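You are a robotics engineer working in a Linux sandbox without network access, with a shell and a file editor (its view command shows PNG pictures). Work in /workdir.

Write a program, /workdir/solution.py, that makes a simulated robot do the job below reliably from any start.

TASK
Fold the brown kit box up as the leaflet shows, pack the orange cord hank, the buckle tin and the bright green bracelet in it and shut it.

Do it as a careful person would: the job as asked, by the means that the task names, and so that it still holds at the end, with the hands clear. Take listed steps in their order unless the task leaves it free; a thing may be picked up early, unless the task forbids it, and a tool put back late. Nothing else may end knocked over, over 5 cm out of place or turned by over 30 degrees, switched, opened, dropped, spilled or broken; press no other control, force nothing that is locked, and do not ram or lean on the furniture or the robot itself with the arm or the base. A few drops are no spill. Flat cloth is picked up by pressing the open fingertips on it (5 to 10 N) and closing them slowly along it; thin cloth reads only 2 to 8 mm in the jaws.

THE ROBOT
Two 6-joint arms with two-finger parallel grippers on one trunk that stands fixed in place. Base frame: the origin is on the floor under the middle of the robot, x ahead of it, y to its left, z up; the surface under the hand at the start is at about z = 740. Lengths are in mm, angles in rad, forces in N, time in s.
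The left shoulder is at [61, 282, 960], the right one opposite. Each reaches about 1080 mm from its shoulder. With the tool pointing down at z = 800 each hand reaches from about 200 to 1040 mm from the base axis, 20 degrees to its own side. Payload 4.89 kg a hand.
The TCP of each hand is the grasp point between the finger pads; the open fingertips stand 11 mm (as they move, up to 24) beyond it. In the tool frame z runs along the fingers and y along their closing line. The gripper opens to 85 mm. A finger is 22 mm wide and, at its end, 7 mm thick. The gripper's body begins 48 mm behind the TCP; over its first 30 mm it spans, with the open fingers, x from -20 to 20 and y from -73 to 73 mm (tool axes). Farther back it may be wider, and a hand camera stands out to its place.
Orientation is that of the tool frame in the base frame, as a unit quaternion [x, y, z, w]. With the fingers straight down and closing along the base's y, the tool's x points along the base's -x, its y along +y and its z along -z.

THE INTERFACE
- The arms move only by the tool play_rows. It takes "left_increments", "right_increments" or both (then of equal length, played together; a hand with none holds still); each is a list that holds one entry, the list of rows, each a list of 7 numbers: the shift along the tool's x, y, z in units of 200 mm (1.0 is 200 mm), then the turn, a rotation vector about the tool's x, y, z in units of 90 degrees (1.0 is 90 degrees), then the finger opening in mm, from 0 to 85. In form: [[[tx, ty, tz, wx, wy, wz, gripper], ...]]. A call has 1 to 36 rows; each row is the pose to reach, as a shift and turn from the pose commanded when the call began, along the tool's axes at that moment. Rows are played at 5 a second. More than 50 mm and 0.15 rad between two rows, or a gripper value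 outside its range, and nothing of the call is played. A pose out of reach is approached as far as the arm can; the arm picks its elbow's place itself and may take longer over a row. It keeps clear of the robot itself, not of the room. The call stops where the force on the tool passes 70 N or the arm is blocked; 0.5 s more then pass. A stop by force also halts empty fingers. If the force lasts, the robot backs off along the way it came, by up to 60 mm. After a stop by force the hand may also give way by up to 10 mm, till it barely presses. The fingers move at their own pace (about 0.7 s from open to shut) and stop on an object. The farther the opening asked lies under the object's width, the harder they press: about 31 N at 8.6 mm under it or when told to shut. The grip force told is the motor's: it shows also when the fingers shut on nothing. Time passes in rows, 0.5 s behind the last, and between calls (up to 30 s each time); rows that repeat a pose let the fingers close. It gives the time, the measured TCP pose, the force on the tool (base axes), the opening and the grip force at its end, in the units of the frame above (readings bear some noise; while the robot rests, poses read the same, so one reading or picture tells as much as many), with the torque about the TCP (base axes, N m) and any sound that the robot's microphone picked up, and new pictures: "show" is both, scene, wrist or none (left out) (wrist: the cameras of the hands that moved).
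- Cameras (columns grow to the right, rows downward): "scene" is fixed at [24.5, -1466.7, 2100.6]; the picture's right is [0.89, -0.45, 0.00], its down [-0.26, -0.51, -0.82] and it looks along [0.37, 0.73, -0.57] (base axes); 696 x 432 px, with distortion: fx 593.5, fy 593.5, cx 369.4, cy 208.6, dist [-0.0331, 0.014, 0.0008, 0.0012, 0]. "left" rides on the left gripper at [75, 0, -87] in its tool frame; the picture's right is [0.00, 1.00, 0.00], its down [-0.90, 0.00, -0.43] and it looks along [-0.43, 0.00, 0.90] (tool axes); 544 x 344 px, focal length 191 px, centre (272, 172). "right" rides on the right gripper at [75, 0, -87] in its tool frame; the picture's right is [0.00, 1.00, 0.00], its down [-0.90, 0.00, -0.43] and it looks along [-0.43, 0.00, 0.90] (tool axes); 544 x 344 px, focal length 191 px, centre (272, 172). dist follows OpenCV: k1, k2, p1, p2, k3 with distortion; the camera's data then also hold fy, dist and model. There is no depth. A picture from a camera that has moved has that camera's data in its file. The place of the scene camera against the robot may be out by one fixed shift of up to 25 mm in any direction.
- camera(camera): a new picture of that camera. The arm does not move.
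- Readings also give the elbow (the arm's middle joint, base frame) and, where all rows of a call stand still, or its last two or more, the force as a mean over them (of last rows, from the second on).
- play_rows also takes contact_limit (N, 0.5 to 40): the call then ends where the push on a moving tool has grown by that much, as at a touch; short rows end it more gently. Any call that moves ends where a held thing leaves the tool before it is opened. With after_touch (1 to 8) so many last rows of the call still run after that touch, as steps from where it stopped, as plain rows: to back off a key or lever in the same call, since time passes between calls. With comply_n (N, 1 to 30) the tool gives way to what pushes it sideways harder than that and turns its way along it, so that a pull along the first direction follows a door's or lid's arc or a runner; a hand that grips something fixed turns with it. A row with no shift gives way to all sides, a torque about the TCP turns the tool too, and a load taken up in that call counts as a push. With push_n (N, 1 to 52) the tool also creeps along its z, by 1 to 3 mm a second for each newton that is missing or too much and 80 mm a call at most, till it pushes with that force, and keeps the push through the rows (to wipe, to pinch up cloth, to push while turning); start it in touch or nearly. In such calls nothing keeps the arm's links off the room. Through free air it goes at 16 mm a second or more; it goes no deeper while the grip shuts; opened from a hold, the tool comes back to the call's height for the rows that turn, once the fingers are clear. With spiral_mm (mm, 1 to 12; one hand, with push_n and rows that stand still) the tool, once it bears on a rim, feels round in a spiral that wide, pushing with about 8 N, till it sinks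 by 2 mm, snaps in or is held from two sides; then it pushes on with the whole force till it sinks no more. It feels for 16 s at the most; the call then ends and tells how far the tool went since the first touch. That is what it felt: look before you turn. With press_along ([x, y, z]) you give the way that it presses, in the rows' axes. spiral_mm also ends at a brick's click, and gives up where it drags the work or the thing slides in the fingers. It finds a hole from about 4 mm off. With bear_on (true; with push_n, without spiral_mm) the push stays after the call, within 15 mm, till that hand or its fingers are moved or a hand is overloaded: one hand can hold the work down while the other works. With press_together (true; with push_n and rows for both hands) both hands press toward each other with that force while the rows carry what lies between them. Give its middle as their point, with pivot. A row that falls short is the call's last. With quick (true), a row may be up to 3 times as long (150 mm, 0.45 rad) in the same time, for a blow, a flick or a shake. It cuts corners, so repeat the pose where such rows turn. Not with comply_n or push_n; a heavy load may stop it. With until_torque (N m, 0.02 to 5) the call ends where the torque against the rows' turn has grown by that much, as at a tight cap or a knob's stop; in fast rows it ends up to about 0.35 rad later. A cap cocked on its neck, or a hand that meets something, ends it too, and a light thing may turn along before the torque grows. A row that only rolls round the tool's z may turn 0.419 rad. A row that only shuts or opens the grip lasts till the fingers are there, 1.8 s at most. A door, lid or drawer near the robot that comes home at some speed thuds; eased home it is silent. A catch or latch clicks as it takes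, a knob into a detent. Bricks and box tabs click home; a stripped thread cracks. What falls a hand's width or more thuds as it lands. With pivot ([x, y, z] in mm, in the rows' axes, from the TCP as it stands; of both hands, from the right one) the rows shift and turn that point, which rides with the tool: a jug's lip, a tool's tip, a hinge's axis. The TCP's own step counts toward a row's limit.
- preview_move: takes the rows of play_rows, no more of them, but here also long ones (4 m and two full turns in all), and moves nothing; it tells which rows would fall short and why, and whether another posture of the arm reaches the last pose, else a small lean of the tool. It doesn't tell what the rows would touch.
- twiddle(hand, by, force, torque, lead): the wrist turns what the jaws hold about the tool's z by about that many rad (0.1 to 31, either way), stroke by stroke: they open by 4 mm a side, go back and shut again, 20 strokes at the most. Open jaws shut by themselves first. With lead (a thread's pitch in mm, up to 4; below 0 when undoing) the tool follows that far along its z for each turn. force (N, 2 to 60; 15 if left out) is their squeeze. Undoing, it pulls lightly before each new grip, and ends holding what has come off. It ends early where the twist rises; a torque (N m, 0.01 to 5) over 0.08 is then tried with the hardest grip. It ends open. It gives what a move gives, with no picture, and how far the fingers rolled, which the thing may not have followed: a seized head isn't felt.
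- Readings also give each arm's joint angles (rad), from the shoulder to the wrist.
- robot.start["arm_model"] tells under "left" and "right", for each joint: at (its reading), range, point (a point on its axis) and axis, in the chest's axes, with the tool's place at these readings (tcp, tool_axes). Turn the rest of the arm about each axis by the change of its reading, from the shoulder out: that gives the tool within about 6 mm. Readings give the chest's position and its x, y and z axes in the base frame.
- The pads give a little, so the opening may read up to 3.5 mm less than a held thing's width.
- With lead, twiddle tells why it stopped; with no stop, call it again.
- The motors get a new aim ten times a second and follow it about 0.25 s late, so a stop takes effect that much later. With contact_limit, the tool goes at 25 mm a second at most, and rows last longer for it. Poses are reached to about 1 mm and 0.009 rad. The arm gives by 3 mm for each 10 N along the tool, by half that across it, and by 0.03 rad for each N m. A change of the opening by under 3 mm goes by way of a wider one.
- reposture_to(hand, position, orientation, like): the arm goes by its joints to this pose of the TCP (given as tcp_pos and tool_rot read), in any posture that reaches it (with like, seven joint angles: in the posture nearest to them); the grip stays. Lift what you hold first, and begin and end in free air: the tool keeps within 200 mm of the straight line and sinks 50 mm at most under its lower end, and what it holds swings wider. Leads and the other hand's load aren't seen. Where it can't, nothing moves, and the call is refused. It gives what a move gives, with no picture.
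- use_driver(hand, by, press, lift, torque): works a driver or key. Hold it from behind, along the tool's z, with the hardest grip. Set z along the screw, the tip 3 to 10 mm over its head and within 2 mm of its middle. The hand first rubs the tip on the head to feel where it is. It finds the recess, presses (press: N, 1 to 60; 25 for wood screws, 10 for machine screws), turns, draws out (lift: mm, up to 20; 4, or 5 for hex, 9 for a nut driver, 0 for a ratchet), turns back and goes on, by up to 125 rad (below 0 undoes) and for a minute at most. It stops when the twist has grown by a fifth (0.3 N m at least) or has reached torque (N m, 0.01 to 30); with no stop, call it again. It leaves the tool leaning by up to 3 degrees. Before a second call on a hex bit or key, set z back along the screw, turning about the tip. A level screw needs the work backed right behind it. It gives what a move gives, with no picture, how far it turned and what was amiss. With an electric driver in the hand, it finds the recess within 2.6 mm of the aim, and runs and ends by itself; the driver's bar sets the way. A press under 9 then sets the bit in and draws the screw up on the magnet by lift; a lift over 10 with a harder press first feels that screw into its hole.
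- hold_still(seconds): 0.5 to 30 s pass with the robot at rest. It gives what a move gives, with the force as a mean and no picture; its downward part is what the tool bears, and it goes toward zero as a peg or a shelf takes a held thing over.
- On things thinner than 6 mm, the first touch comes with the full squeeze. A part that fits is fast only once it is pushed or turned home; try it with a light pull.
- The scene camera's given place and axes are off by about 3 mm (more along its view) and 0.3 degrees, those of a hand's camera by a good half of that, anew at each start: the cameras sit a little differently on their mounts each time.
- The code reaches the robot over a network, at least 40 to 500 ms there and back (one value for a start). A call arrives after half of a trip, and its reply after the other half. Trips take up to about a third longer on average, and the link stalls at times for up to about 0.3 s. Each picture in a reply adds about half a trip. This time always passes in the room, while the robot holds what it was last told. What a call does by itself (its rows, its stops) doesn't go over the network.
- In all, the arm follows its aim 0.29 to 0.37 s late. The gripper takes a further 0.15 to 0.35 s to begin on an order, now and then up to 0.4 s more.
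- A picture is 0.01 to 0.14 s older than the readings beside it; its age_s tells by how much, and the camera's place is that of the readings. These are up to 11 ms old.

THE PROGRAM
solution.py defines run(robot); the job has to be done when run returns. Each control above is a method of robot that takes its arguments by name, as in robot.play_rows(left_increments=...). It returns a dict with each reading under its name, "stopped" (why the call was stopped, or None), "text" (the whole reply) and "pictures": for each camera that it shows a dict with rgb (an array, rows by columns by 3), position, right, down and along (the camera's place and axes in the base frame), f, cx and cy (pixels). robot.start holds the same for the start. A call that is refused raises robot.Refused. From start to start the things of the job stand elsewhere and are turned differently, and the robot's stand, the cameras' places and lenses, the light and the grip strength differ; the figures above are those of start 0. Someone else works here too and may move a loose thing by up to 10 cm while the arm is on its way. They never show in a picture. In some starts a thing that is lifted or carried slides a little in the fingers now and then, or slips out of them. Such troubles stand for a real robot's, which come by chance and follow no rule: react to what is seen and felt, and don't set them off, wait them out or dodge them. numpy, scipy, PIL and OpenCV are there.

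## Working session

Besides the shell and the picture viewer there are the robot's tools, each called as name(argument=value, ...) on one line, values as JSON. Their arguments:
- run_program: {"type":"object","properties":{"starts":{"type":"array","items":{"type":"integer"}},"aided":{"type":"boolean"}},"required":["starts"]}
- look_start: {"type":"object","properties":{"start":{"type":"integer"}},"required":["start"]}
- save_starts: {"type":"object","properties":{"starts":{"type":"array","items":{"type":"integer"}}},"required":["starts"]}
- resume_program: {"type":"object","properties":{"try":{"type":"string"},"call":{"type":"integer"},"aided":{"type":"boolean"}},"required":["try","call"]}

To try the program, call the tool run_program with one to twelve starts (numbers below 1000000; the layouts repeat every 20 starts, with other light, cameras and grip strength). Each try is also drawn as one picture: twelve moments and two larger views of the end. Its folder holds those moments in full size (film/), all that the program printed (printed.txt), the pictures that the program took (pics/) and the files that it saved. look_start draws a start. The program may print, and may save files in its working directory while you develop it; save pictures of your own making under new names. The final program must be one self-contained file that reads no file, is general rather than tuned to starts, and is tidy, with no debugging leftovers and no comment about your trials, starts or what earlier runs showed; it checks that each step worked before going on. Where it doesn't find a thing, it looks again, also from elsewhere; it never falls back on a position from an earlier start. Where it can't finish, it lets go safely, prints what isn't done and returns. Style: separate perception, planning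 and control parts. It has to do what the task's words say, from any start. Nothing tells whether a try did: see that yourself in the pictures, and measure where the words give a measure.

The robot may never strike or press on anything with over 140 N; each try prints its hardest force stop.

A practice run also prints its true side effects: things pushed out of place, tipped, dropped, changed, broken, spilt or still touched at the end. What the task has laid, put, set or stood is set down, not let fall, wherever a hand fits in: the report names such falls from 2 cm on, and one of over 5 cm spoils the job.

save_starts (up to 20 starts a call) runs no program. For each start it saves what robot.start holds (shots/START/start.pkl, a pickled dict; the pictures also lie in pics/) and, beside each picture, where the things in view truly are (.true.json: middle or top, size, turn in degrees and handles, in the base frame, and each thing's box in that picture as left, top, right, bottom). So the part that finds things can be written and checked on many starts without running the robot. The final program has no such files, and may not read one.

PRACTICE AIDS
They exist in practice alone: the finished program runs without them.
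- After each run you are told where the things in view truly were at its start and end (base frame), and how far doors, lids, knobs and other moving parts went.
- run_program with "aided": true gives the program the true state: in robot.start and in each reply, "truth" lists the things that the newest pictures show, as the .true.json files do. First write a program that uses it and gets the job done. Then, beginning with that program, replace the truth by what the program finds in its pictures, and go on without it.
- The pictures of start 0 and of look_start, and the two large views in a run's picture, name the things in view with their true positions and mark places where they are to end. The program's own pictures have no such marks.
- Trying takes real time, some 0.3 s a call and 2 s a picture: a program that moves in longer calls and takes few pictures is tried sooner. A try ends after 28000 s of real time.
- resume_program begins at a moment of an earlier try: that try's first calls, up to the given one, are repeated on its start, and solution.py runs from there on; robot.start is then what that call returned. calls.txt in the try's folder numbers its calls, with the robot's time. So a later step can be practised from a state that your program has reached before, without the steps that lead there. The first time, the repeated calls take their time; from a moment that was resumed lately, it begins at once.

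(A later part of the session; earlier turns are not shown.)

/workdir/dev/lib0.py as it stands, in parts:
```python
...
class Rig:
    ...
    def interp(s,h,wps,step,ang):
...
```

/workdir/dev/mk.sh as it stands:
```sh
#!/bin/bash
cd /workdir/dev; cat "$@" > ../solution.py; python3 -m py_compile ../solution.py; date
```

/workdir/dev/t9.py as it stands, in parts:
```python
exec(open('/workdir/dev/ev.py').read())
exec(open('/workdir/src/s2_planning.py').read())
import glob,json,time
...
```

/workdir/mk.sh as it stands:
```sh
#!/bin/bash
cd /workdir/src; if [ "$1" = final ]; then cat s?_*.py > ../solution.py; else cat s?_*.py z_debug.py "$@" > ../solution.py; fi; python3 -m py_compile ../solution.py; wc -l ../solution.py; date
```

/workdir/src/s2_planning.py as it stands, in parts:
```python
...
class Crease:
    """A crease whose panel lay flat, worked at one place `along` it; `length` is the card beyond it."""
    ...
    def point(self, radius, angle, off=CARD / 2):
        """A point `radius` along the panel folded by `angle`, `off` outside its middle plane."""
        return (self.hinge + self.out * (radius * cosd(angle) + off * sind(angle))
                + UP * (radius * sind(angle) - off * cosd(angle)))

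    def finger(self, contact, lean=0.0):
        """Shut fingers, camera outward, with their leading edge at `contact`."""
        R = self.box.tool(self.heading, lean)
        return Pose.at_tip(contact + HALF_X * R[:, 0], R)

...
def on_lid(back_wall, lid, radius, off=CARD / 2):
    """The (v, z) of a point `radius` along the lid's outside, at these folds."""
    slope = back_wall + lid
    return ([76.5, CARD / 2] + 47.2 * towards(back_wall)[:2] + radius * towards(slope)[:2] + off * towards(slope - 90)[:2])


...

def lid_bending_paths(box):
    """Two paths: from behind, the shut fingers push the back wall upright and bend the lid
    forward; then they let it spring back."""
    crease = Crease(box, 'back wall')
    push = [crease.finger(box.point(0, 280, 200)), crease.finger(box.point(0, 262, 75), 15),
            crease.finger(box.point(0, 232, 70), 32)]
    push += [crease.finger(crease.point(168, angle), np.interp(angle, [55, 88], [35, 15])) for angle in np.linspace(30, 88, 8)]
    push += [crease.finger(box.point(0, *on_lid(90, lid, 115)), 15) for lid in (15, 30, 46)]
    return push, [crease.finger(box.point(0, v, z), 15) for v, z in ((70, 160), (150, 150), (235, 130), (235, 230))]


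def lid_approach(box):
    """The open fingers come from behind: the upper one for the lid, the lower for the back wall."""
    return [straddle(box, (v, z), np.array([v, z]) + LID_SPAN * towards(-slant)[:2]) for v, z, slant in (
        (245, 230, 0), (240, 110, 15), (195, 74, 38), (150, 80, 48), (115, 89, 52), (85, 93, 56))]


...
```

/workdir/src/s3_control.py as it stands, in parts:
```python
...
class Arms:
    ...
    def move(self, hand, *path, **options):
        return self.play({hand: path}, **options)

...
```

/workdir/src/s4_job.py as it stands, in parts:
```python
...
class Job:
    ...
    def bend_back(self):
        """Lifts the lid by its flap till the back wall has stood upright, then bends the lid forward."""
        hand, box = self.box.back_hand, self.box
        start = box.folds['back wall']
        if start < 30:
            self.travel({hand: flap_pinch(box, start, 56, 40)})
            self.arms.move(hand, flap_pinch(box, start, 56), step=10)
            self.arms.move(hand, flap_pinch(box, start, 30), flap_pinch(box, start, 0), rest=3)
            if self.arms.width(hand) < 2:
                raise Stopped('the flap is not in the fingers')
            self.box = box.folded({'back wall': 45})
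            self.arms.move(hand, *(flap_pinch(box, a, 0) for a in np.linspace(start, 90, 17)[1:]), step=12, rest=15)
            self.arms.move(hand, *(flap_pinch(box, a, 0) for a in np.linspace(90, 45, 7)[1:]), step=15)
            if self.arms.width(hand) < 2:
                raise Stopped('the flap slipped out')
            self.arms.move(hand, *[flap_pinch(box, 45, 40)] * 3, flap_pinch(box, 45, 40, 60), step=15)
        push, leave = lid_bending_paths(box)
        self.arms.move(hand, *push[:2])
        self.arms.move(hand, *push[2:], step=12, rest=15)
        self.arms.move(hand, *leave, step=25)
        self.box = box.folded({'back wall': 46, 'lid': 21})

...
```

```bash
cd /workdir && cat src/s1_perception.py; cat src/z_debug.py; cat brief.sh dbg.sh
```

```text
# ======================================================================================
# Perception: the table, the box and the things, from the hand cameras
# ======================================================================================

MAP_STEP = 2.0
MAP_X, MAP_Y = np.arange(400, 1250, MAP_STEP), np.arange(-750, 750, MAP_STEP)


def log_colours(picture):
    return np.log(cv2.GaussianBlur(picture['rgb'].astype(np.float32), (0, 0), 0.5) + 12)


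def table_tint(picture):
    """The table's colour in this camera: what is clearly bluer than the black gripper."""
    logs = log_colours(picture)
    warmth = logs[..., 0] - logs[..., 2]
    return np.median(logs[warmth <= max(np.median(warmth[-12:]) - 0.2, warmth.min())], axis=0)


def sample(image, pixels, outside=np.nan):
    """Values of `image` at an array of pixel places."""
    pixels = pixels.astype(np.float32)
    return cv2.remap(image.astype(np.float32), pixels[..., 0], pixels[..., 1], cv2.INTER_LINEAR,
                     borderMode=cv2.BORDER_CONSTANT, borderValue=outside)


def disc(radius):
    return cv2.getStructuringElement(cv2.MORPH_ELLIPSE, (2 * radius + 1,) * 2)


class View:
    """A hand camera's picture, its colours told against the table's."""

    def __init__(self, picture, hand, tint, mount):
        self.hand, self.mount = hand, mount
        self.position, self.f = np.array(picture['position'], float), picture['f']
        self.axes = np.array([picture['right'], picture['down'], picture['along']], float)
        self.centre = np.array([picture['cx'], picture['cy']]) - 0.5
        logs = log_colours(picture) - tint
        self.warmth = logs[..., 0] - logs[..., 2]
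        self.green = logs[..., 1] - (logs[..., 0] + logs[..., 2]) / 2
        self.light = logs.mean(2)
        self.contrast = np.exp(logs[..., 0]) - np.exp(logs[..., 2] + 0.36)
        self.table = (self.warmth < 0.17) & (np.abs(self.green) < 0.12)
        self.card = (self.warmth > 0.63) & (self.warmth < 1.25) & (np.abs(self.green - 0.04) < 0.09)
        dark = (self.light < -0.55) & (np.abs(self.warmth - 0.35) < 0.17) & (self.green < 0.09)
        self.hidden = cv2.dilate(cv2.morphologyEx(dark.astype(np.uint8), cv2.MORPH_OPEN, disc(2)), disc(3)) > 0
        self.evidence = np.where(self.card, 1.0, np.where(self.hidden, 0.0, -1.0)).astype(np.float32)

    def project(self, points):
        """Pixel places of points; `mount` is the camera's small shift and turn on its bracket."""
        local = (points - self.position) @ self.axes.T - self.mount[:3]
        local = local + np.cross(local, np.radians(self.mount[3:]))
        return self.centre + self.f * local[..., :2] / np.maximum(local[..., 2:], 10.0)

    def from_above(self, image, xs, ys, z, outside=0.0):
        """`image` laid out on the level plane at height `z`; rows go with x, columns with y."""
        x, y = np.meshgrid(xs, ys, indexing='ij')
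        return sample(image, self.project(np.dstack([x, y, np.full_like(x, z)])), outside)

    def silhouette(self, faces):
        mask = np.zeros(self.card.shape, np.uint8)
        corners = np.round(self.project(np.vstack(faces)) * 8).astype(np.int32)
        for polygon in np.split(corners, np.cumsum([len(face) for face in faces])[:-1]):
            cv2.fillPoly(mask, [polygon], 1, shift=3)
        return mask


def outline_samples(panel, spacing=4.0):
    """Points along a panel's outline (flat), the way it runs there, and which are off its crease."""
    points, ways = [], []
    corners = np.array([(u, v, 0.0) for u, v in panel.outline])
    for a, b in zip(corners, np.roll(corners, -1, axis=0)):
        length = np.linalg.norm(b - a)
        for part in np.arange(2.5, length - 2.0, spacing) / length:
            points.append(a + part * (b - a))
            ways.append((b - a) / length)
    return np.array(points), np.array(ways), (np.array(points) - [*panel.hinge, 0]) @ towards(panel.out) > 1


SAMPLES = {name: outline_samples(panel) for name, panel in PANELS.items()}


def edge_points(box):
    """The outline samples of all panels in the base frame, as [face, sample], and their ways."""
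    points, ways = [], []
    for name, (R, shift) in box.frames().items():
        flat, way, _ = SAMPLES[name]
        points.append([flat @ R.T + shift + z * R[:, 2] for z in (-CARD / 2, CARD / 2)])
        ways.append(way @ R.T)
    return np.concatenate(points, axis=1), np.vstack(ways)


def across(view, points, ways):
    """Pixel places of points on an edge, and the unit normals to the edge in the picture."""
    pixels = view.project(points)
    run = view.project(points + ways) - pixels
    return pixels, run[..., ::-1] * [1, -1] / np.maximum(np.linalg.norm(run, axis=-1, keepdims=True), 1e-6)


def agreement(views, box):
    """Card pixels within the box's silhouette, less those that show something else."""
    faces = box.faces()
    return sum(float(view.evidence[view.silhouette(faces) > 0].sum()) for view in views)


def varied(box, loose, change):
    """The box with its x, y, heading and `loose` folds changed by these amounts."""
    folds = {name: box.folds[name] + angle for name, angle in zip(loose, change[3:])}
    return Box(box.origin + [*change[:2], 0], box.heading + change[2], box.folds | folds)


def climb(views, box, loose=(), steps=(32, 16, 8, 4, 2)):
    """Moves and folds the model, step by step, for as long as it covers the card better."""
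    best = agreement(views, box)
    ways = np.diag([1.0, 1.0, 0.4] + [2.0] * len(loose))
    for step in steps:
        better = True
        while better:
            better = False
            for change in (*(step * ways), *(-step * ways)):
                trial = varied(box, loose, change)
                score = agreement(views, trial)
                if score > best + 2:
                    box, best, better = trial, score, True
    return best, box


def likeliest(views, boxes, steps=(24, 10, 4, 2)):
    """Of these guesses, the one that covers the card best once it is moved into place."""
    return max((climb(views, box, steps=steps) for box in boxes), key=lambda pair: pair[0])[1]


Matches = namedtuple('Matches', 'face index normal seen expected')


def match_edges(view, box, span):
    """Pairs points of the model's silhouette with the edge of the card within `span` pixels."""
    points, ways = edge_points(box)
    pixels, normals = across(view, points, ways)
    mask = view.silhouette(box.faces())
    normal = np.vstack([normals[0], -normals[0]])
    index = np.tile(np.arange(len(ways)), 2)
    face = (np.sum((pixels[1] - pixels[0])[index] * normal, axis=1) > 0).astype(int)
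    pixel = pixels[face, index]

    def profile(image, offsets):
        return sample(image, pixel[:, None] + np.multiply.outer(offsets, normal).swapaxes(0, 1))

    cover = profile(mask, np.array([-4, -2, 2, 3.5, 5.5]))
    offsets = np.arange(-span - 3, span + 3.1, 0.5)
    keep = (cover[:, :2] > 0.9).all(1) & (cover[:, 2:] < 0.1).all(1) & (profile(view.hidden, offsets) == 0).all(1)
    if not keep.any():
        return Matches(face[keep], index[keep], normal[keep], pixel[keep], 0)
    face, index, normal, pixel = face[keep], index[keep], normal[keep], pixel[keep]
    windows = np.lib.stride_tricks.sliding_window_view
    warmth, contrast = (windows(profile(image, offsets), 13, axis=1) for image in (view.warmth, view.contrast))
    inside, outside = warmth[..., :5].mean(2), warmth[..., -5:].mean(2)
    fits = (inside > 0.62) & (outside < 0.6) & (inside - outside > 0.13)
    sharp = np.minimum(warmth[..., 3:6].mean(2), 0.8) - warmth[..., 7:10].mean(2)
    best = np.argmax(np.where(fits, sharp, -1), axis=1)
    rows = np.arange(len(best))
    step = contrast[rows, best]
    high, low = step[:, :4].mean(1, keepdims=True), step[:, -4:].mean(1, keepdims=True)
    share = np.clip((step[:, 3:10] - low) / np.maximum(high - low, 0.02), 0, 1)
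    offset = offsets[best + 6] + 0.5 * share.sum(1) - 1.75
    found = fits[rows, best]
    return Matches(face[found], index[found], normal[found], (pixel + offset[:, None] * normal)[found], len(best))


def fit_edges(views, box, loose=(), calibrate=False):
    """Fits the box's place and `loose` folds to the card's edges, and with `calibrate` also the
    cameras' mounts. Returns the box and the share of its visible outline that was found."""
    mounts = list({view.hand: view.mount for view in views}.values()) if calibrate else []
    spread = np.array([5.0, 5.0, 2.0] + [6.0] * len(loose) + [1.5, 1.5, 1.5, 0.15, 0.15, 0.15] * len(mounts))
    change = np.concatenate([np.zeros(3 + len(loose)), *mounts])

    def misses(change):
        for mount, values in zip(mounts, change[3 + len(loose):].reshape(-1, 6)):
            mount[:] = values
        points = edge_points(varied(box, loose, change))[0]
        return np.concatenate([np.sum((view.project(points[m.face, m.index]) - m.seen) * m.normal, axis=1)
                               for view, m in zip(views, matches)])

    for span in (6, 3, 2):
        matches = [match_edges(view, varied(box, loose, change), span) for view in views]
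        for _ in range(4):
            slopes = np.column_stack([misses(change + 0.01 * way) for way in np.eye(len(change))])
            miss = misses(change)
            slopes = (slopes - miss[:, None]) / 0.01
            weighted = slopes.T / (1 + (3 * miss / span) ** 2)
            change = change - np.linalg.solve(weighted @ slopes + np.diag(spread ** -2),
                                              weighted @ miss + change / spread ** 2)
    found = np.sum(np.abs(misses(change)) < 1.2) / max(60, sum(m.expected for m in matches))
    return varied(box, loose, change), found


def search_box(views, table, former=None):
    """The box's rough place: the model is tried in all headings on the largest patch of card
    over the table. A box that was seen before keeps its folds, and roughly its heading."""
    card = sum(view.from_above(view.card, MAP_X, MAP_Y, table.z) for view in views) > 0.5
    count, _, stats, centres = cv2.connectedComponentsWithStats((card & table.top).astype(np.uint8))
    if count < 2:
        return None
    column, row = centres[1 + np.argmax(stats[1:, cv2.CC_STAT_AREA])]
    middle = np.array([MAP_X[int(row)], MAP_Y[int(column)], table.z])
    headings, folds = (former.heading + np.arange(-30, 31, 15), former.folds) if former else (range(5, 360, 15), {})
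    trials = [Box(middle - 50 * towards(heading), heading, folds) for heading in headings]
    return likeliest(views, sorted(trials, key=lambda box: -agreement(views, box))[:6])


def locate_box(views, box, loose=()):
    """The box's place and `loose` folds, from a guess; also the share of its outline found.
    A raised back wall and lid sag with time, so they are always fitted anew."""
    free = [*loose, *(name for name in ('back wall', 'lid') if box.folds['back wall'] > 10 and name not in loose)]
    fitted, found = fit_edges(views, box, free)
    if found < 0.75:
        fitted = climb(views, box)[1]
    for name in loose:
        expected = box.folds[name]
        angle = max(np.arange(0.0, 100.0, 6.0), key=lambda angle: (
            agreement(views, fitted.folded({name: angle})) - 1.5 * abs(angle - expected)))
        if abs(angle - fitted.folds[name]) > 9:
            fitted = fitted.folded({name: angle})
    if free and found < 0.75:
        fitted = climb(views, fitted, free, steps=(4, 2))[1]
    return fit_edges(views, fitted, free)


def fold_by_outline(views, box, name, angles):
    """Of `angles`, the fold at which the panel's cut edges lie on the clearest edges in the
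    pictures. This also tells panels that stand in front of other card."""
    flat, way, cut = SAMPLES[name]
    scores = []
    for angle in angles:
        R, shift = box.folded({name: angle}).frames()[name]
        steps = []
        for view in views:
            pixels, normals = across(view, flat[cut] @ R.T + shift, way[cut] @ R.T)
            line = pixels[:, None] + np.multiply.outer(np.arange(-3, 3.1), normals).swapaxes(0, 1)
            step = np.ptp(sample(view.light, line), axis=1) + np.ptp(sample(view.warmth, line), axis=1)
            steps += list(np.minimum(step, 0.5)[(sample(view.hidden, line) == 0).all(1)])
        scores.append(sum(steps) / (len(steps) + 8))
    return angles[int(np.argmax(scores))]


class Table:
    """The table top: its height, its extent, and the foot of whatever large stands on it."""

    def __init__(self, views, z):
        def seen(images):
            return np.max([view.from_above(image, MAP_X, MAP_Y, z) for view, image in zip(views, images)], 0) > 0.5

        self.z = z
        bare = cv2.morphologyEx(seen(view.table for view in views).astype(np.uint8), cv2.MORPH_OPEN, disc(3))
        count, labels, stats, _ = cv2.connectedComponentsWithStats(bare)
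        cells = cv2.findNonZero(np.isin(labels, 1 + np.nonzero(stats[1:, cv2.CC_STAT_AREA] > 2500)[0]).astype(np.uint8))
        if cells is None:
            raise Setback('the table is not to be seen')
        self.top = cv2.fillConvexPoly(np.zeros_like(bare), cv2.convexHull(cells), 1) > 0
        self.inset = MAP_STEP * cv2.distanceTransform(np.pad(self.top, 1).astype(np.uint8), cv2.DIST_L2, 3)[1:-1, 1:-1]
        rows, columns = np.nonzero(self.top)
        self.near_edge = MAP_X[rows.min()]
        self.left_end = MAP_Y[columns[MAP_X[rows] < 900].max()]
        pale = seen((view.warmth > 0.2) & (view.warmth < 0.6) & (view.light > -0.1) for view in views)
        pale = cv2.morphologyEx((pale & (self.inset > 10) & (bare == 0)).astype(np.uint8), cv2.MORPH_CLOSE, disc(3))
        rows, columns = np.nonzero(cv2.morphologyEx(pale, cv2.MORPH_OPEN, np.ones((5, 35), np.uint8))[::4, ::4])
        self.clutter = np.column_stack([MAP_X[4 * rows], MAP_Y[4 * columns], np.full(len(rows), z)])

    def margin(self, p):
        """How far a point lies within the table's edge."""
        return self.inset[np.abs(MAP_X - p[0]).argmin(), np.abs(MAP_Y - p[1]).argmin()]


def thing_mask(view, name):
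    """The pixels that have this thing's colour."""
    if name == 'tin':
        return (view.warmth > 0.25) & (view.warmth < 0.63) & (view.green < 0.36) & ~view.hidden
    if name == 'hank':
        return (view.warmth > 1.15) & (view.green < 0.02)
    return (view.green > 0.29) & (view.warmth < 0.6)


def find_thing(view, name, z, near=None, within=160.0):
    """The thing as this picture shows it, whole and lying at height `z`, or None."""
    kind, step = KINDS[name], 2.0 if near is None else 1.0
    xs, ys = (MAP_X, MAP_Y) if near is None else (np.arange(c - within, c + within, step) for c in near[:2])
    level = z + kind.height * (0.8 if name == 'tin' else 0.55)
    mask = (view.from_above(thing_mask(view, name), xs, ys, level) > 0.5).astype(np.uint8)
    ground = view.from_above(view.table | view.card, xs, ys, level)
    hidden = view.from_above(view.hidden, xs, ys, level, outside=1.0)
    mask = cv2.morphologyEx(mask, cv2.MORPH_CLOSE, disc(int(3 / step)))
    if name == 'tin':
        mask = cv2.morphologyEx(mask, cv2.MORPH_OPEN, disc(int(8 / step)))
    found = []
    for contour in cv2.findContours(mask, cv2.RETR_EXTERNAL, cv2.CHAIN_APPROX_NONE)[0]:
        if len(contour) * step < 100:
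            continue
        body = cv2.fillConvexPoly(np.zeros_like(mask), cv2.convexHull(contour), 1)
        rows, columns = np.nonzero(body)
        points = np.column_stack([xs[rows], ys[columns]])
        ways = np.linalg.eigh(np.cov(points.T))[1][:, ::-1]
        length, width = np.ptp(points @ ways, axis=0)
        ring = (cv2.dilate(body, disc(int(11 / step))) > cv2.dilate(body, disc(int(5 / step))))
        odd = abs(length - kind.length) + abs(width - kind.width)
        if odd < 28 and length > 0.85 * kind.length and ground[ring].mean() > 0.6 and hidden[ring].mean() < 0.15:
            found.append((odd, Thing(name, np.array([*points.mean(0), z]), heading_of(ways[:, 0]))))
    return min(found, key=lambda pair: pair[0])[1] if found else None


class Eyes:
    """Takes pictures, and keeps what is known of each hand camera."""

    def __init__(self, robot):
        self.robot = robot
        self.tints = {}
        self.mounts = {hand: np.zeros(6) for hand in HANDS}

    def view(self, hand):
        picture = self.robot.camera(camera=hand)['pictures'][hand]
        if hand not in self.tints:
            self.tints[hand] = table_tint(picture)
        return View(picture, hand, self.tints[hand], self.mounts[hand])

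    def views(self, hands=HANDS):
        return [self.view(hand) for hand in hands]




# ---- DEV ONLY ----
import time as _time, traceback as _tb, pickle as _pk
np.set_printoptions(precision=1, suppress=True, linewidth=200)
class D:
    T = {}; now = {}; n = 0; log = []; clock = 0; pics = 0
_NAMES = {'hank': 'orange cord hank', 'tin': 'buckle tin', 'bracelet': 'bright green bracelet'}
_out = open('dbg.txt', 'w')
def _p(*a): print(f'#{D.n} {D.clock:.0f}s', *a, file=_out, flush=True)
def _sh(k): return ''.join(w[0] for w in k.split()) if len(k.split()) > 1 else k
def _ang(): return ' '.join(f"{_sh(k)}={t['now']:.0f}" for k, t in sorted(D.now.items()) if 'now' in t and abs(t['now']) > 2)
class _Robot:
    def __init__(self, robot): self._r = robot; self.start = robot.start; self.Refused = robot.Refused
    def __getattr__(self, k):
        def call(**a):
            o = getattr(self._r, k)(**a); D.n += 1; D.clock = o.get('clock', D.clock)
            if o.get('truth'):
                D.now = {t['name'].replace('brown kit box ', '').replace('brown kit box', 'box'): t for t in o['truth']}; D.T.update(D.now)
            if k == 'camera': D.log.append(dict(n=D.n, cam=a['camera'], truth=D.now if o.get('truth') else None))
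            head = ' '.join(l for l in o['text'].split('clock:')[0].strip().split('\n') if 'joints allow' not in l) if k == 'play_rows' else ''
            tail = [l for l in o['text'].split('\n') if 'heard' in l]
            st = o.get('stopped') or ''
            if head or tail or (st and 'as was asked' not in st): _p('>>', head[:150], *tail, st.split(';')[0][11:120])
            return o
        return call
def _wrap(cls, name, after):
    f = getattr(cls, name)
    def g(self, *a, **k):
        try: r = f(self, *a, **k)
        except Setback as e:
            if not hasattr(e, 'told'): e.told = 1; _p('!!', name, e)
            raise
        after(self, r, *a, **k); return r
    setattr(cls, name, g)
_lb = locate_box
def locate_box(views, box, loose=()):
    b, q = _lb(views, box, loose); s = ''
    D.log.append(dict(n=D.n, fit=[v.hand for v in views], guess=(box.origin, box.heading, box.folds), got=(b.origin, b.heading, b.folds), loose=loose, mounts={v.hand: v.mount.copy() for v in views}))
    if 'box' in D.now:
        t = D.now['box']; s = f"err{(b.axes.T @ (b.origin - t['centre']))[:2]} {wrap(b.heading - 90 - t['yaw']):.1f} t{t['tilt']}"
    _p('box', ''.join(v.hand[0] for v in views), b.origin[:2], f'{b.heading:.1f} q{q:.2f}', s, *[f'{_sh(k)}:{b.folds[k]:.0f}' for k in loose], '|' + _ang() if loose else '')
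    return b, q
_fo = fold_by_outline
def fold_by_outline(views, box, name, angles):
    a = _fo(views, box, name, angles); _p('ear', _sh(name), a, '|', _ang()); return a
_ft = find_thing
def find_thing(view, name, z, near=None, **k):
    t = _ft(view, name, z, near, **k); tr = D.now.get(_NAMES[name])
    if near is not None or t is None:
        _p('thing', name, view.hand[0], None if t is None else t.centre[:2], '' if not tr else f"true {tr['centre']} tilt{tr['tilt']}" if t is None else f"err{t.centre[:2] - tr['centre'][:2]} z{tr['centre'][2]:.0f} tilt{tr['tilt']}" + (f" {wrap(t.heading - tr['yaw'], 180):.0f}" if name == 'hank' else ''))
    return t
_wrap(Job, 'survey', lambda j, r: _p('table', j.table.near_edge, j.table.left_end, len(j.table.clutter), {n: t.centre[:2] for n, t in j.things.items()}))
_wrap(Job, 'pick', lambda j, r, name: _p('picked', name, r.hand, np.round(r[2:]), 'w', j.arms.width(r.hand)))
_wrap(Job, 'feel_table', lambda j, r: _p('felt %.2f' % j.table_z))
_wrap(Job, 'calibrate', lambda j, r: _p('calib', j.box.origin, '%.2f' % j.box.heading, *[np.round(m * [1, 1, 1, 10, 10, 10], 1) for m in j.eyes.mounts.values()]))
for _n in ('fold', 'fold_ear', 'lift_front', 'roll_front', 'bend_back', 'tuck', 'press_lid', 'put', 'set_down', 'carry'): _wrap(Job, _n, lambda j, r, *a, **k: None)
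D.trace = None
def _traced(name, cam):
    f = getattr(Job, name)
    def g(self, *a, **k):
        D.trace = (self, cam); _p('--', name)
        try: return f(self, *a, **k)
        finally: D.trace = None
    setattr(Job, name, g)
_play = Arms.play
def _tplay(self, paths, **k):
    r = _play(self, paths, **k)
    if D.trace:
        j, cam = D.trace; b = j.box; last = self.last; s = ''
        for h in HANDS:
            m = self.measured(h)
            if h in paths or np.linalg.norm(self.force(h)) > 1.5: s += f" {'F' if h == b.front_hand else 'B'}{'*' if h in paths else ''}{b.local(m.p + tip_reach(self.width(h)) * m.R[:, 2])[1:]} f{(b.axes.T @ self.force(h))[1:]} w{self.width(h):.1f}"
        if cam and min(self.aim[h].tip[2] for h in paths) < 940:
            self.robot.camera(camera=getattr(b, cam)); t = D.now.get('box')
            s += ' | ' + ' '.join(f"{_sh(k)}={t['now']:.0f}" for k, t in sorted(D.now.items()) if k in D.show) + (f" box{b.local(t['centre'])[:2]} t{t['tilt']}" if t else '')
        _p(s)
    return r
Arms.play = _tplay
D.show = ('front wall', 'wall top', 'inner wall', 'back wall', 'lid', 'lid flap')
_run = run
def run(robot):
    try: _run(_Robot(robot))
    except Exception: print(_tb.format_exc()[-1500:])
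    _pk.dump(D.log, open('log.pkl', 'wb')); _p('end', _ang(), 'cpu %.0f' % _time.process_time())
#!/bin/bash
# brief.sh run : only the unusual lines
python3 - "$@" <<'P'
import re,sys,subprocess
for run in sys.argv[1:]:
    out=[]; n=0
    for l in subprocess.run(['/workdir/dbg.sh',run],capture_output=True,text=True).stdout.split('\n'):
        l=re.sub(r'\s+',' ',l).strip(); w=l.split(' ')
        if len(w)<2: continue
        if w[1]=='box':
            m=re.search(r'err\[(\S+) (\S+)\] (\S+)',l); q=float(re.search(r' q(\S+)',l).group(1))
            if q<0.6 or (m and int(w[0][1:])>75 and (max(abs(float(m.group(1))),abs(float(m.group(2))))>3.2 or abs(float(m.group(3)))>1.2)): out.append(l.split('|')[0])
        elif w[1]=='thing':
            m=re.search(r'err\[(\S+) (\S+)\]',l)
            if ('None' in l and int(w[0][1:])>4) or (m and max(abs(float(m.group(1))),abs(float(m.group(2))))>4.5) or re.search('tilt[1-9]',l): out.append(l)
        elif w[1]=='ear':
            if not 85<=int(w[3])<=100: out.append(l.split('|')[0])
        elif w[1]=='picked': out.append(w[0]+' '+w[2][0]+w[3][0]+''.join(x+' ' for x in w[4:7] if '[180 0 0]' not in l).strip())
        elif w[1] in('!!','--') or (w[1]=='>>' and 'LEFT' not in l): out.append(l)
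    print(run,'; '.join(out))
P
#!/bin/bash
# dbg.sh run [from] [to]
sed 's/  */ /g; s/\[ /[/g; s/ \]/]/g; s/\.\]/]/g; s/\. / /g; s/array//g; s/: the held thing left the tool/ LEFT/; s/ t0 *$//' /workdir/runs/$1/dbg.txt | awk -v a=${2:-0} -v b=${3:-9999} '{n=substr($1,2)+0} n>=a && n<=b {$2=""; print}' | cut -c1-180
```

```bash
cd /workdir && ./dbg.sh 055_start39 205 | cut -c1-200; echo; ./dbg.sh 055_start39 | grep -E " (fs|fw|ns|nw):" ; ./dbg.sh 055_start28 | grep -E " (fs|fw|ns|nw):"; echo; ./dbg.sh 054_start28 215 262; sed -n 222,246p runs/054_start28/calls.txt | cut -c1-250
```

```text
#209  box l [689.1 -2.8] 90.2 q0.91 err[-0.9 -2.8] 0.2 t0 flap:55 |iw=90 lbe=93 llw=94 ls=90 lf=59 rbe=94 rlw=94 rs=91 wt=90
#213  box lr [687.3 -0.6] 90.2 q0.86 err[-0.7 -0.6] 0.2
#217  box l [687.3 -0.8] 90.3 q0.96 err[-1.7 -0.8] 0.3
#217  -- bend_back
#219  B*[268 52.7] f[-0.6 -0.2] w55.3 F[-65.7 55.8] f[1.1 30.3] w0.0 | fw=89 iw=90 lid=-0 lf=59 wt=90 box[0.7 0.8]
#221  B*[267.2 12.9] f[-0.4 -0.9] w55.3 F[-65.7 55.8] f[-0.3 29.2] w0.0 | fw=89 iw=90 lid=-0 lf=59 wt=90 box[0.7 0.8]
#223  B*[267.1 13.7] f[-1.6 1.2] w2.6 F[-65.5 55.8] f[0.6 29.8] w0.0 | fw=89 iw=90 lid=0 lf=90 wt=90 box[0.7 0.8]
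#225  B*[251.9 86.4] f[2.5 -0.2] w2.6 F[-66.1 55.7] f[-1.1 29.8] w0.0 | fw=90 iw=89 lid=11 lf=78 wt=90 box[0.7 0.8] t2
#227  B*[207.8 147.4] f[0.7 0.9] w2.6 F[-66.3 55.7] f[-2.7 30.3] w0.0 | fw=90 iw=89 lid=25 lf=63 wt=90 box[0.7 -0.2] t2
#229  B*[142.9 184.7] f[1.5 0] w3.1 F[-65.8 55.7] f[0.2 29.6] w0.0 | fw=90 iw=89 lid=30 lf=50 wt=90 box[0.7 0.8] t1
#231  B*[125.3 191.5] f[0.9 0.7] w2.8 F[-65.7 55.8] f[-0.6 30.4] w0.0 | fw=90 iw=89 lid=29 lf=47 wt=90 box[0.7 0.8] t1
#233  B*[106.8 196.2] f[2 0.4] w3.1 F[-65.7 55.7] f[-0.1 29.9] w0.0 | fw=90 iw=89 lid=29 lf=44 wt=90 box[0.7 0.8] t1
#234  B*[87.7 198.1] f[0.4 0.1] w2.7 F[-65.8 55.8] f[-1.6 30.1] w0.0
#235  B*[67.4 199.1] f[0.8 0.4] w3.2 F[-65.7 55.7] f[-0.8 30.6] w0.0
#237  B*[206.7 149] f[-1.2 0] w2.6 F[-65.8 55.7] f[-0.2 29.7] w0.0 | fw=90 iw=89 lid=13 lf=64 wt=90 box[0.7 0.8] t1
#238  B*[182.1 201.8] f[0.2 0.3] w40.3 F[-65.5 55.7] f[-0.1 30.8] w0.0
#240  B*[270.6 70.7] f[-0.5 -0.7] w0.0 F[-65.3 55.7] f[0.4 32] w0.0 | fw=89 iw=89 lid=13 lf=59 wt=90 box[0.7 0.8]
#242  B*[200.8 114.8] f[0.6 0.8] w0.0 F[-65.7 55.7] f[-0.5 30.4] w0.0 | fw=89 iw=89 lid=13 lf=59 wt=90 box[0.7 0.8] t1
#244  B*[118.7 161.5] f[1.3 -0.1] w0.0 F[-65.8 55.7] f[-1.3 29.8] w0.0 | fw=90 iw=89 lid=21 lf=59 wt=90 box[0.7 0.8] t2
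#246  B*[95.7 165.3] f[0.3 -0.3] w0.0 F[-65.9 55.7] f[-1.1 30.4] w0.0 | fw=90 iw=89 lid=23 lf=59 wt=90 box[0.7 0.8] t2
#248  B*[58.3 156.9] f[-0.1 0.6] w0.0 F[-65.7 55.7] f[-0.8 30.2] w0.0 | fw=90 iw=89 lid=24 lf=59 wt=90 box[0.7 0.8] t1
#250  B*[30 145.4] f[1.2 1.1] w0.0 F[-65.8 55.7] f[-0.6 29.4] w0.0 | fw=90 iw=89 lid=29 lf=59 wt=90 box[0.7 0.8] t1
#252  B*[4.2 125] f[0.7 0.7] w0.0 F[-65.8 55.7] f[-1 30.4] w0.0 | fw=90 iw=89 lid=46 lf=59 wt=90 box[0.7 0.8] t1
#253  B*[245.2 226.6] f[-0.7 -0.6] w0.0 F[-65.5 55.7] f[0.1 31.4] w0.0
#256  box lr [686.8 -0.8] 89.9 q0.84 err[-1.2 -0.8] -0.1 t0 bw:48 lid:20 |bw=46 fw=89 iw=89 lbe=93 lfe=90 ls=90 lid=22 rbe=94 rfe=90 rs=91 wt=90
#257  end llw=94 lid=22 lf=59 rlw=94 wt=90 cpu 8

#78  box l [693.1 0.7] 89.1 q0.87 err[-0.9 -0.3] 0.1 t0 ns:91 |lbe=-28 lfe=-28 ls=90
#91  box l [689.3 1.4] 90.8 q0.96 err[-0.7 0.4] -0.2 t0 fs:91 |lbe=-28 lfe=-28 ls=90 rbe=-32 rfe=-32 rs=91
#180  box l [688.5 0.5] 89.5 q0.91 err[-1.5 0.4] -0.5 t0 nw:95 |iw=90 lbe=93 llw=94 ls=90 rbe=94 rs=91 wt=90
#193  box l [687.3 1] 89.9 q0.99 err[-1.7 -0] -0.1 t0 fw:93 |iw=90 lbe=93 llw=94 ls=90 rbe=94 rlw=94 rs=91 wt=90
#80  box l [683.3 -1.1] 89.2 q0.91 err[-0.7 -1.1] 0.2 t0 ns:91 |lbe=-29 lfe=-29 ls=90
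#94  box l [680.3 -0.8] 90.2 q0.96 err[-0.7 -0.8] 0.2 t0 fs:91 |lbe=-29 lfe=-29 ls=90 rbe=-33 rfe=-33 rs=92
#183  box l [677.3 -1.4] 89.4 q0.85 err[0.3 -0.4] 0.4 t0 nw:93 |iw=88 lbe=94 llw=93 ls=91 rbe=93 rs=92 wt=91
#195  box l [675.6 -0.9] 89.6 q0.98 err[-1.4 0.1] -0.4 t0 fw:92 |iw=88 lbe=94 llw=93 ls=91 rbe=93 rlw=94 rs=91 wt=91

#215  box l [678.7 -1.5] 90.8 q0.95 err[-0.4 -1.4] -0.2 t1
#224  >> row 36 (left hand): the force on the tool passed its limit at 73 N (the readings are from after the stop)
#226  !! bend_back stopped in row 36 (left hand): the force on the tool passed its limit at 73 N (the readings are from after the stop); the commanded pose is now the measured one
#230  box lr [680.5 5.4] 88.8 q0.88 err[-0.5 -0.6] -0.2 t0 bw:22 lid:29 |bw=22 fw=90 iw=90 lbe=96 lfe=90 ls=90 lid=28 rbe=93 rfe=90 rs=90 wt=89
#245  box lr [679.9 12.6] 88.3 q0.85 err[-2.1 0.6] -0.7 t0 bw:40 lid:32 |bw=39 fw=90 iw=90 lbe=96 lfe=90 llw=93 ls=91 rbe=93 rfe=90 rs=91 wt=89
#248  thing bracelet r [782.4 -309.3] err[1.4 0.7] z749 tilt0
#251  picked bracelet right [180 0 0 0] w 63.0
#252  box l [680.1 12.9] 88.2 q0.96 err[-0.9 -1.1] 0.2
#261  thing bracelet r [715.8 0.8] err[2.8 -0.2] z752 tilt0
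222 520.5 s play_rows
223 524.3 s play_rows
224 532.4 s play_rows
225 533.7 s hold_still
226 534.7 s play_rows
227 536.6 s play_rows
228 540.0 s play_rows
229 540.1 s camera
230 540.2 s camera
231 543.0 s play_rows
232 543.8 s play_rows
233 545.3 s play_rows
234 547.7 s play_rows
235 555.5 s play_rows
236 558.4 s play_rows
237 561.4 s play_rows
238 563.5 s play_rows
239 567.3 s play_rows
240 575.2 s play_rows
241 578.8 s play_rows
242 582.8 s play_rows
243 586.2 s play_rows
244 586.3 s camera
245 586.4 s camera
246 590.8 s play_rows
```

```bash
cd /workdir && python3 - <<'P'
import re
p='src/s4_job.py'; s=open(p).read()
old="""        push, leave = lid_bending_paths(box)
        self.arms.move(hand, *push[:2])
        self.arms.move(hand, *push[2:], step=12, rest=15)
        self.arms.move(hand, *leave, step=25)
"""
new="""        approach, push, bend, leave = lid_bending_paths(box)
        self.arms.move(hand, *approach)
        self.arms.move(hand, *push, step=12)
        self.arms.move(hand, *bend, step=5, rest=15, touch=15)
        self.arms.move(hand, *leave, step=25)
"""
assert old in s; open(p,'w').write(s.replace(old,new))
p='src/s2_planning.py'; s=open(p).read()
a=s.index('def lid_bending_paths'); b=s.index('def lid_approach')
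s=s[:a]+'''def lid_bending_paths(box):
    """Four paths: the shut fingers get behind the lid, push the back wall upright, bend the lid
    forward, and let it spring back."""
    crease = Crease(box, 'back wall')
    approach = [crease.finger(box.point(0, 280, 200)), crease.finger(box.point(0, 262, 75), 15)]
    push = [crease.finger(box.point(0, 232, 70), 32)]
    push += [crease.finger(crease.point(168, angle), np.interp(angle, [55, 88], [35, 15])) for angle in np.linspace(30, 88, 8)]
    bend = [crease.finger(box.point(0, *on_lid(90, lid, 115)), 15) for lid in (15, 30, 46)]
    leave = [crease.finger(box.point(0, v, z), 15) for v, z in ((70, 160), (150, 150), (235, 130), (235, 230))]
    return approach, push, bend, leave


'''+s[b:]
open(p,'w').write(s)
P
./mk.sh
```

```text
1712 ../solution.py
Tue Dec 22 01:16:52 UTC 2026
```

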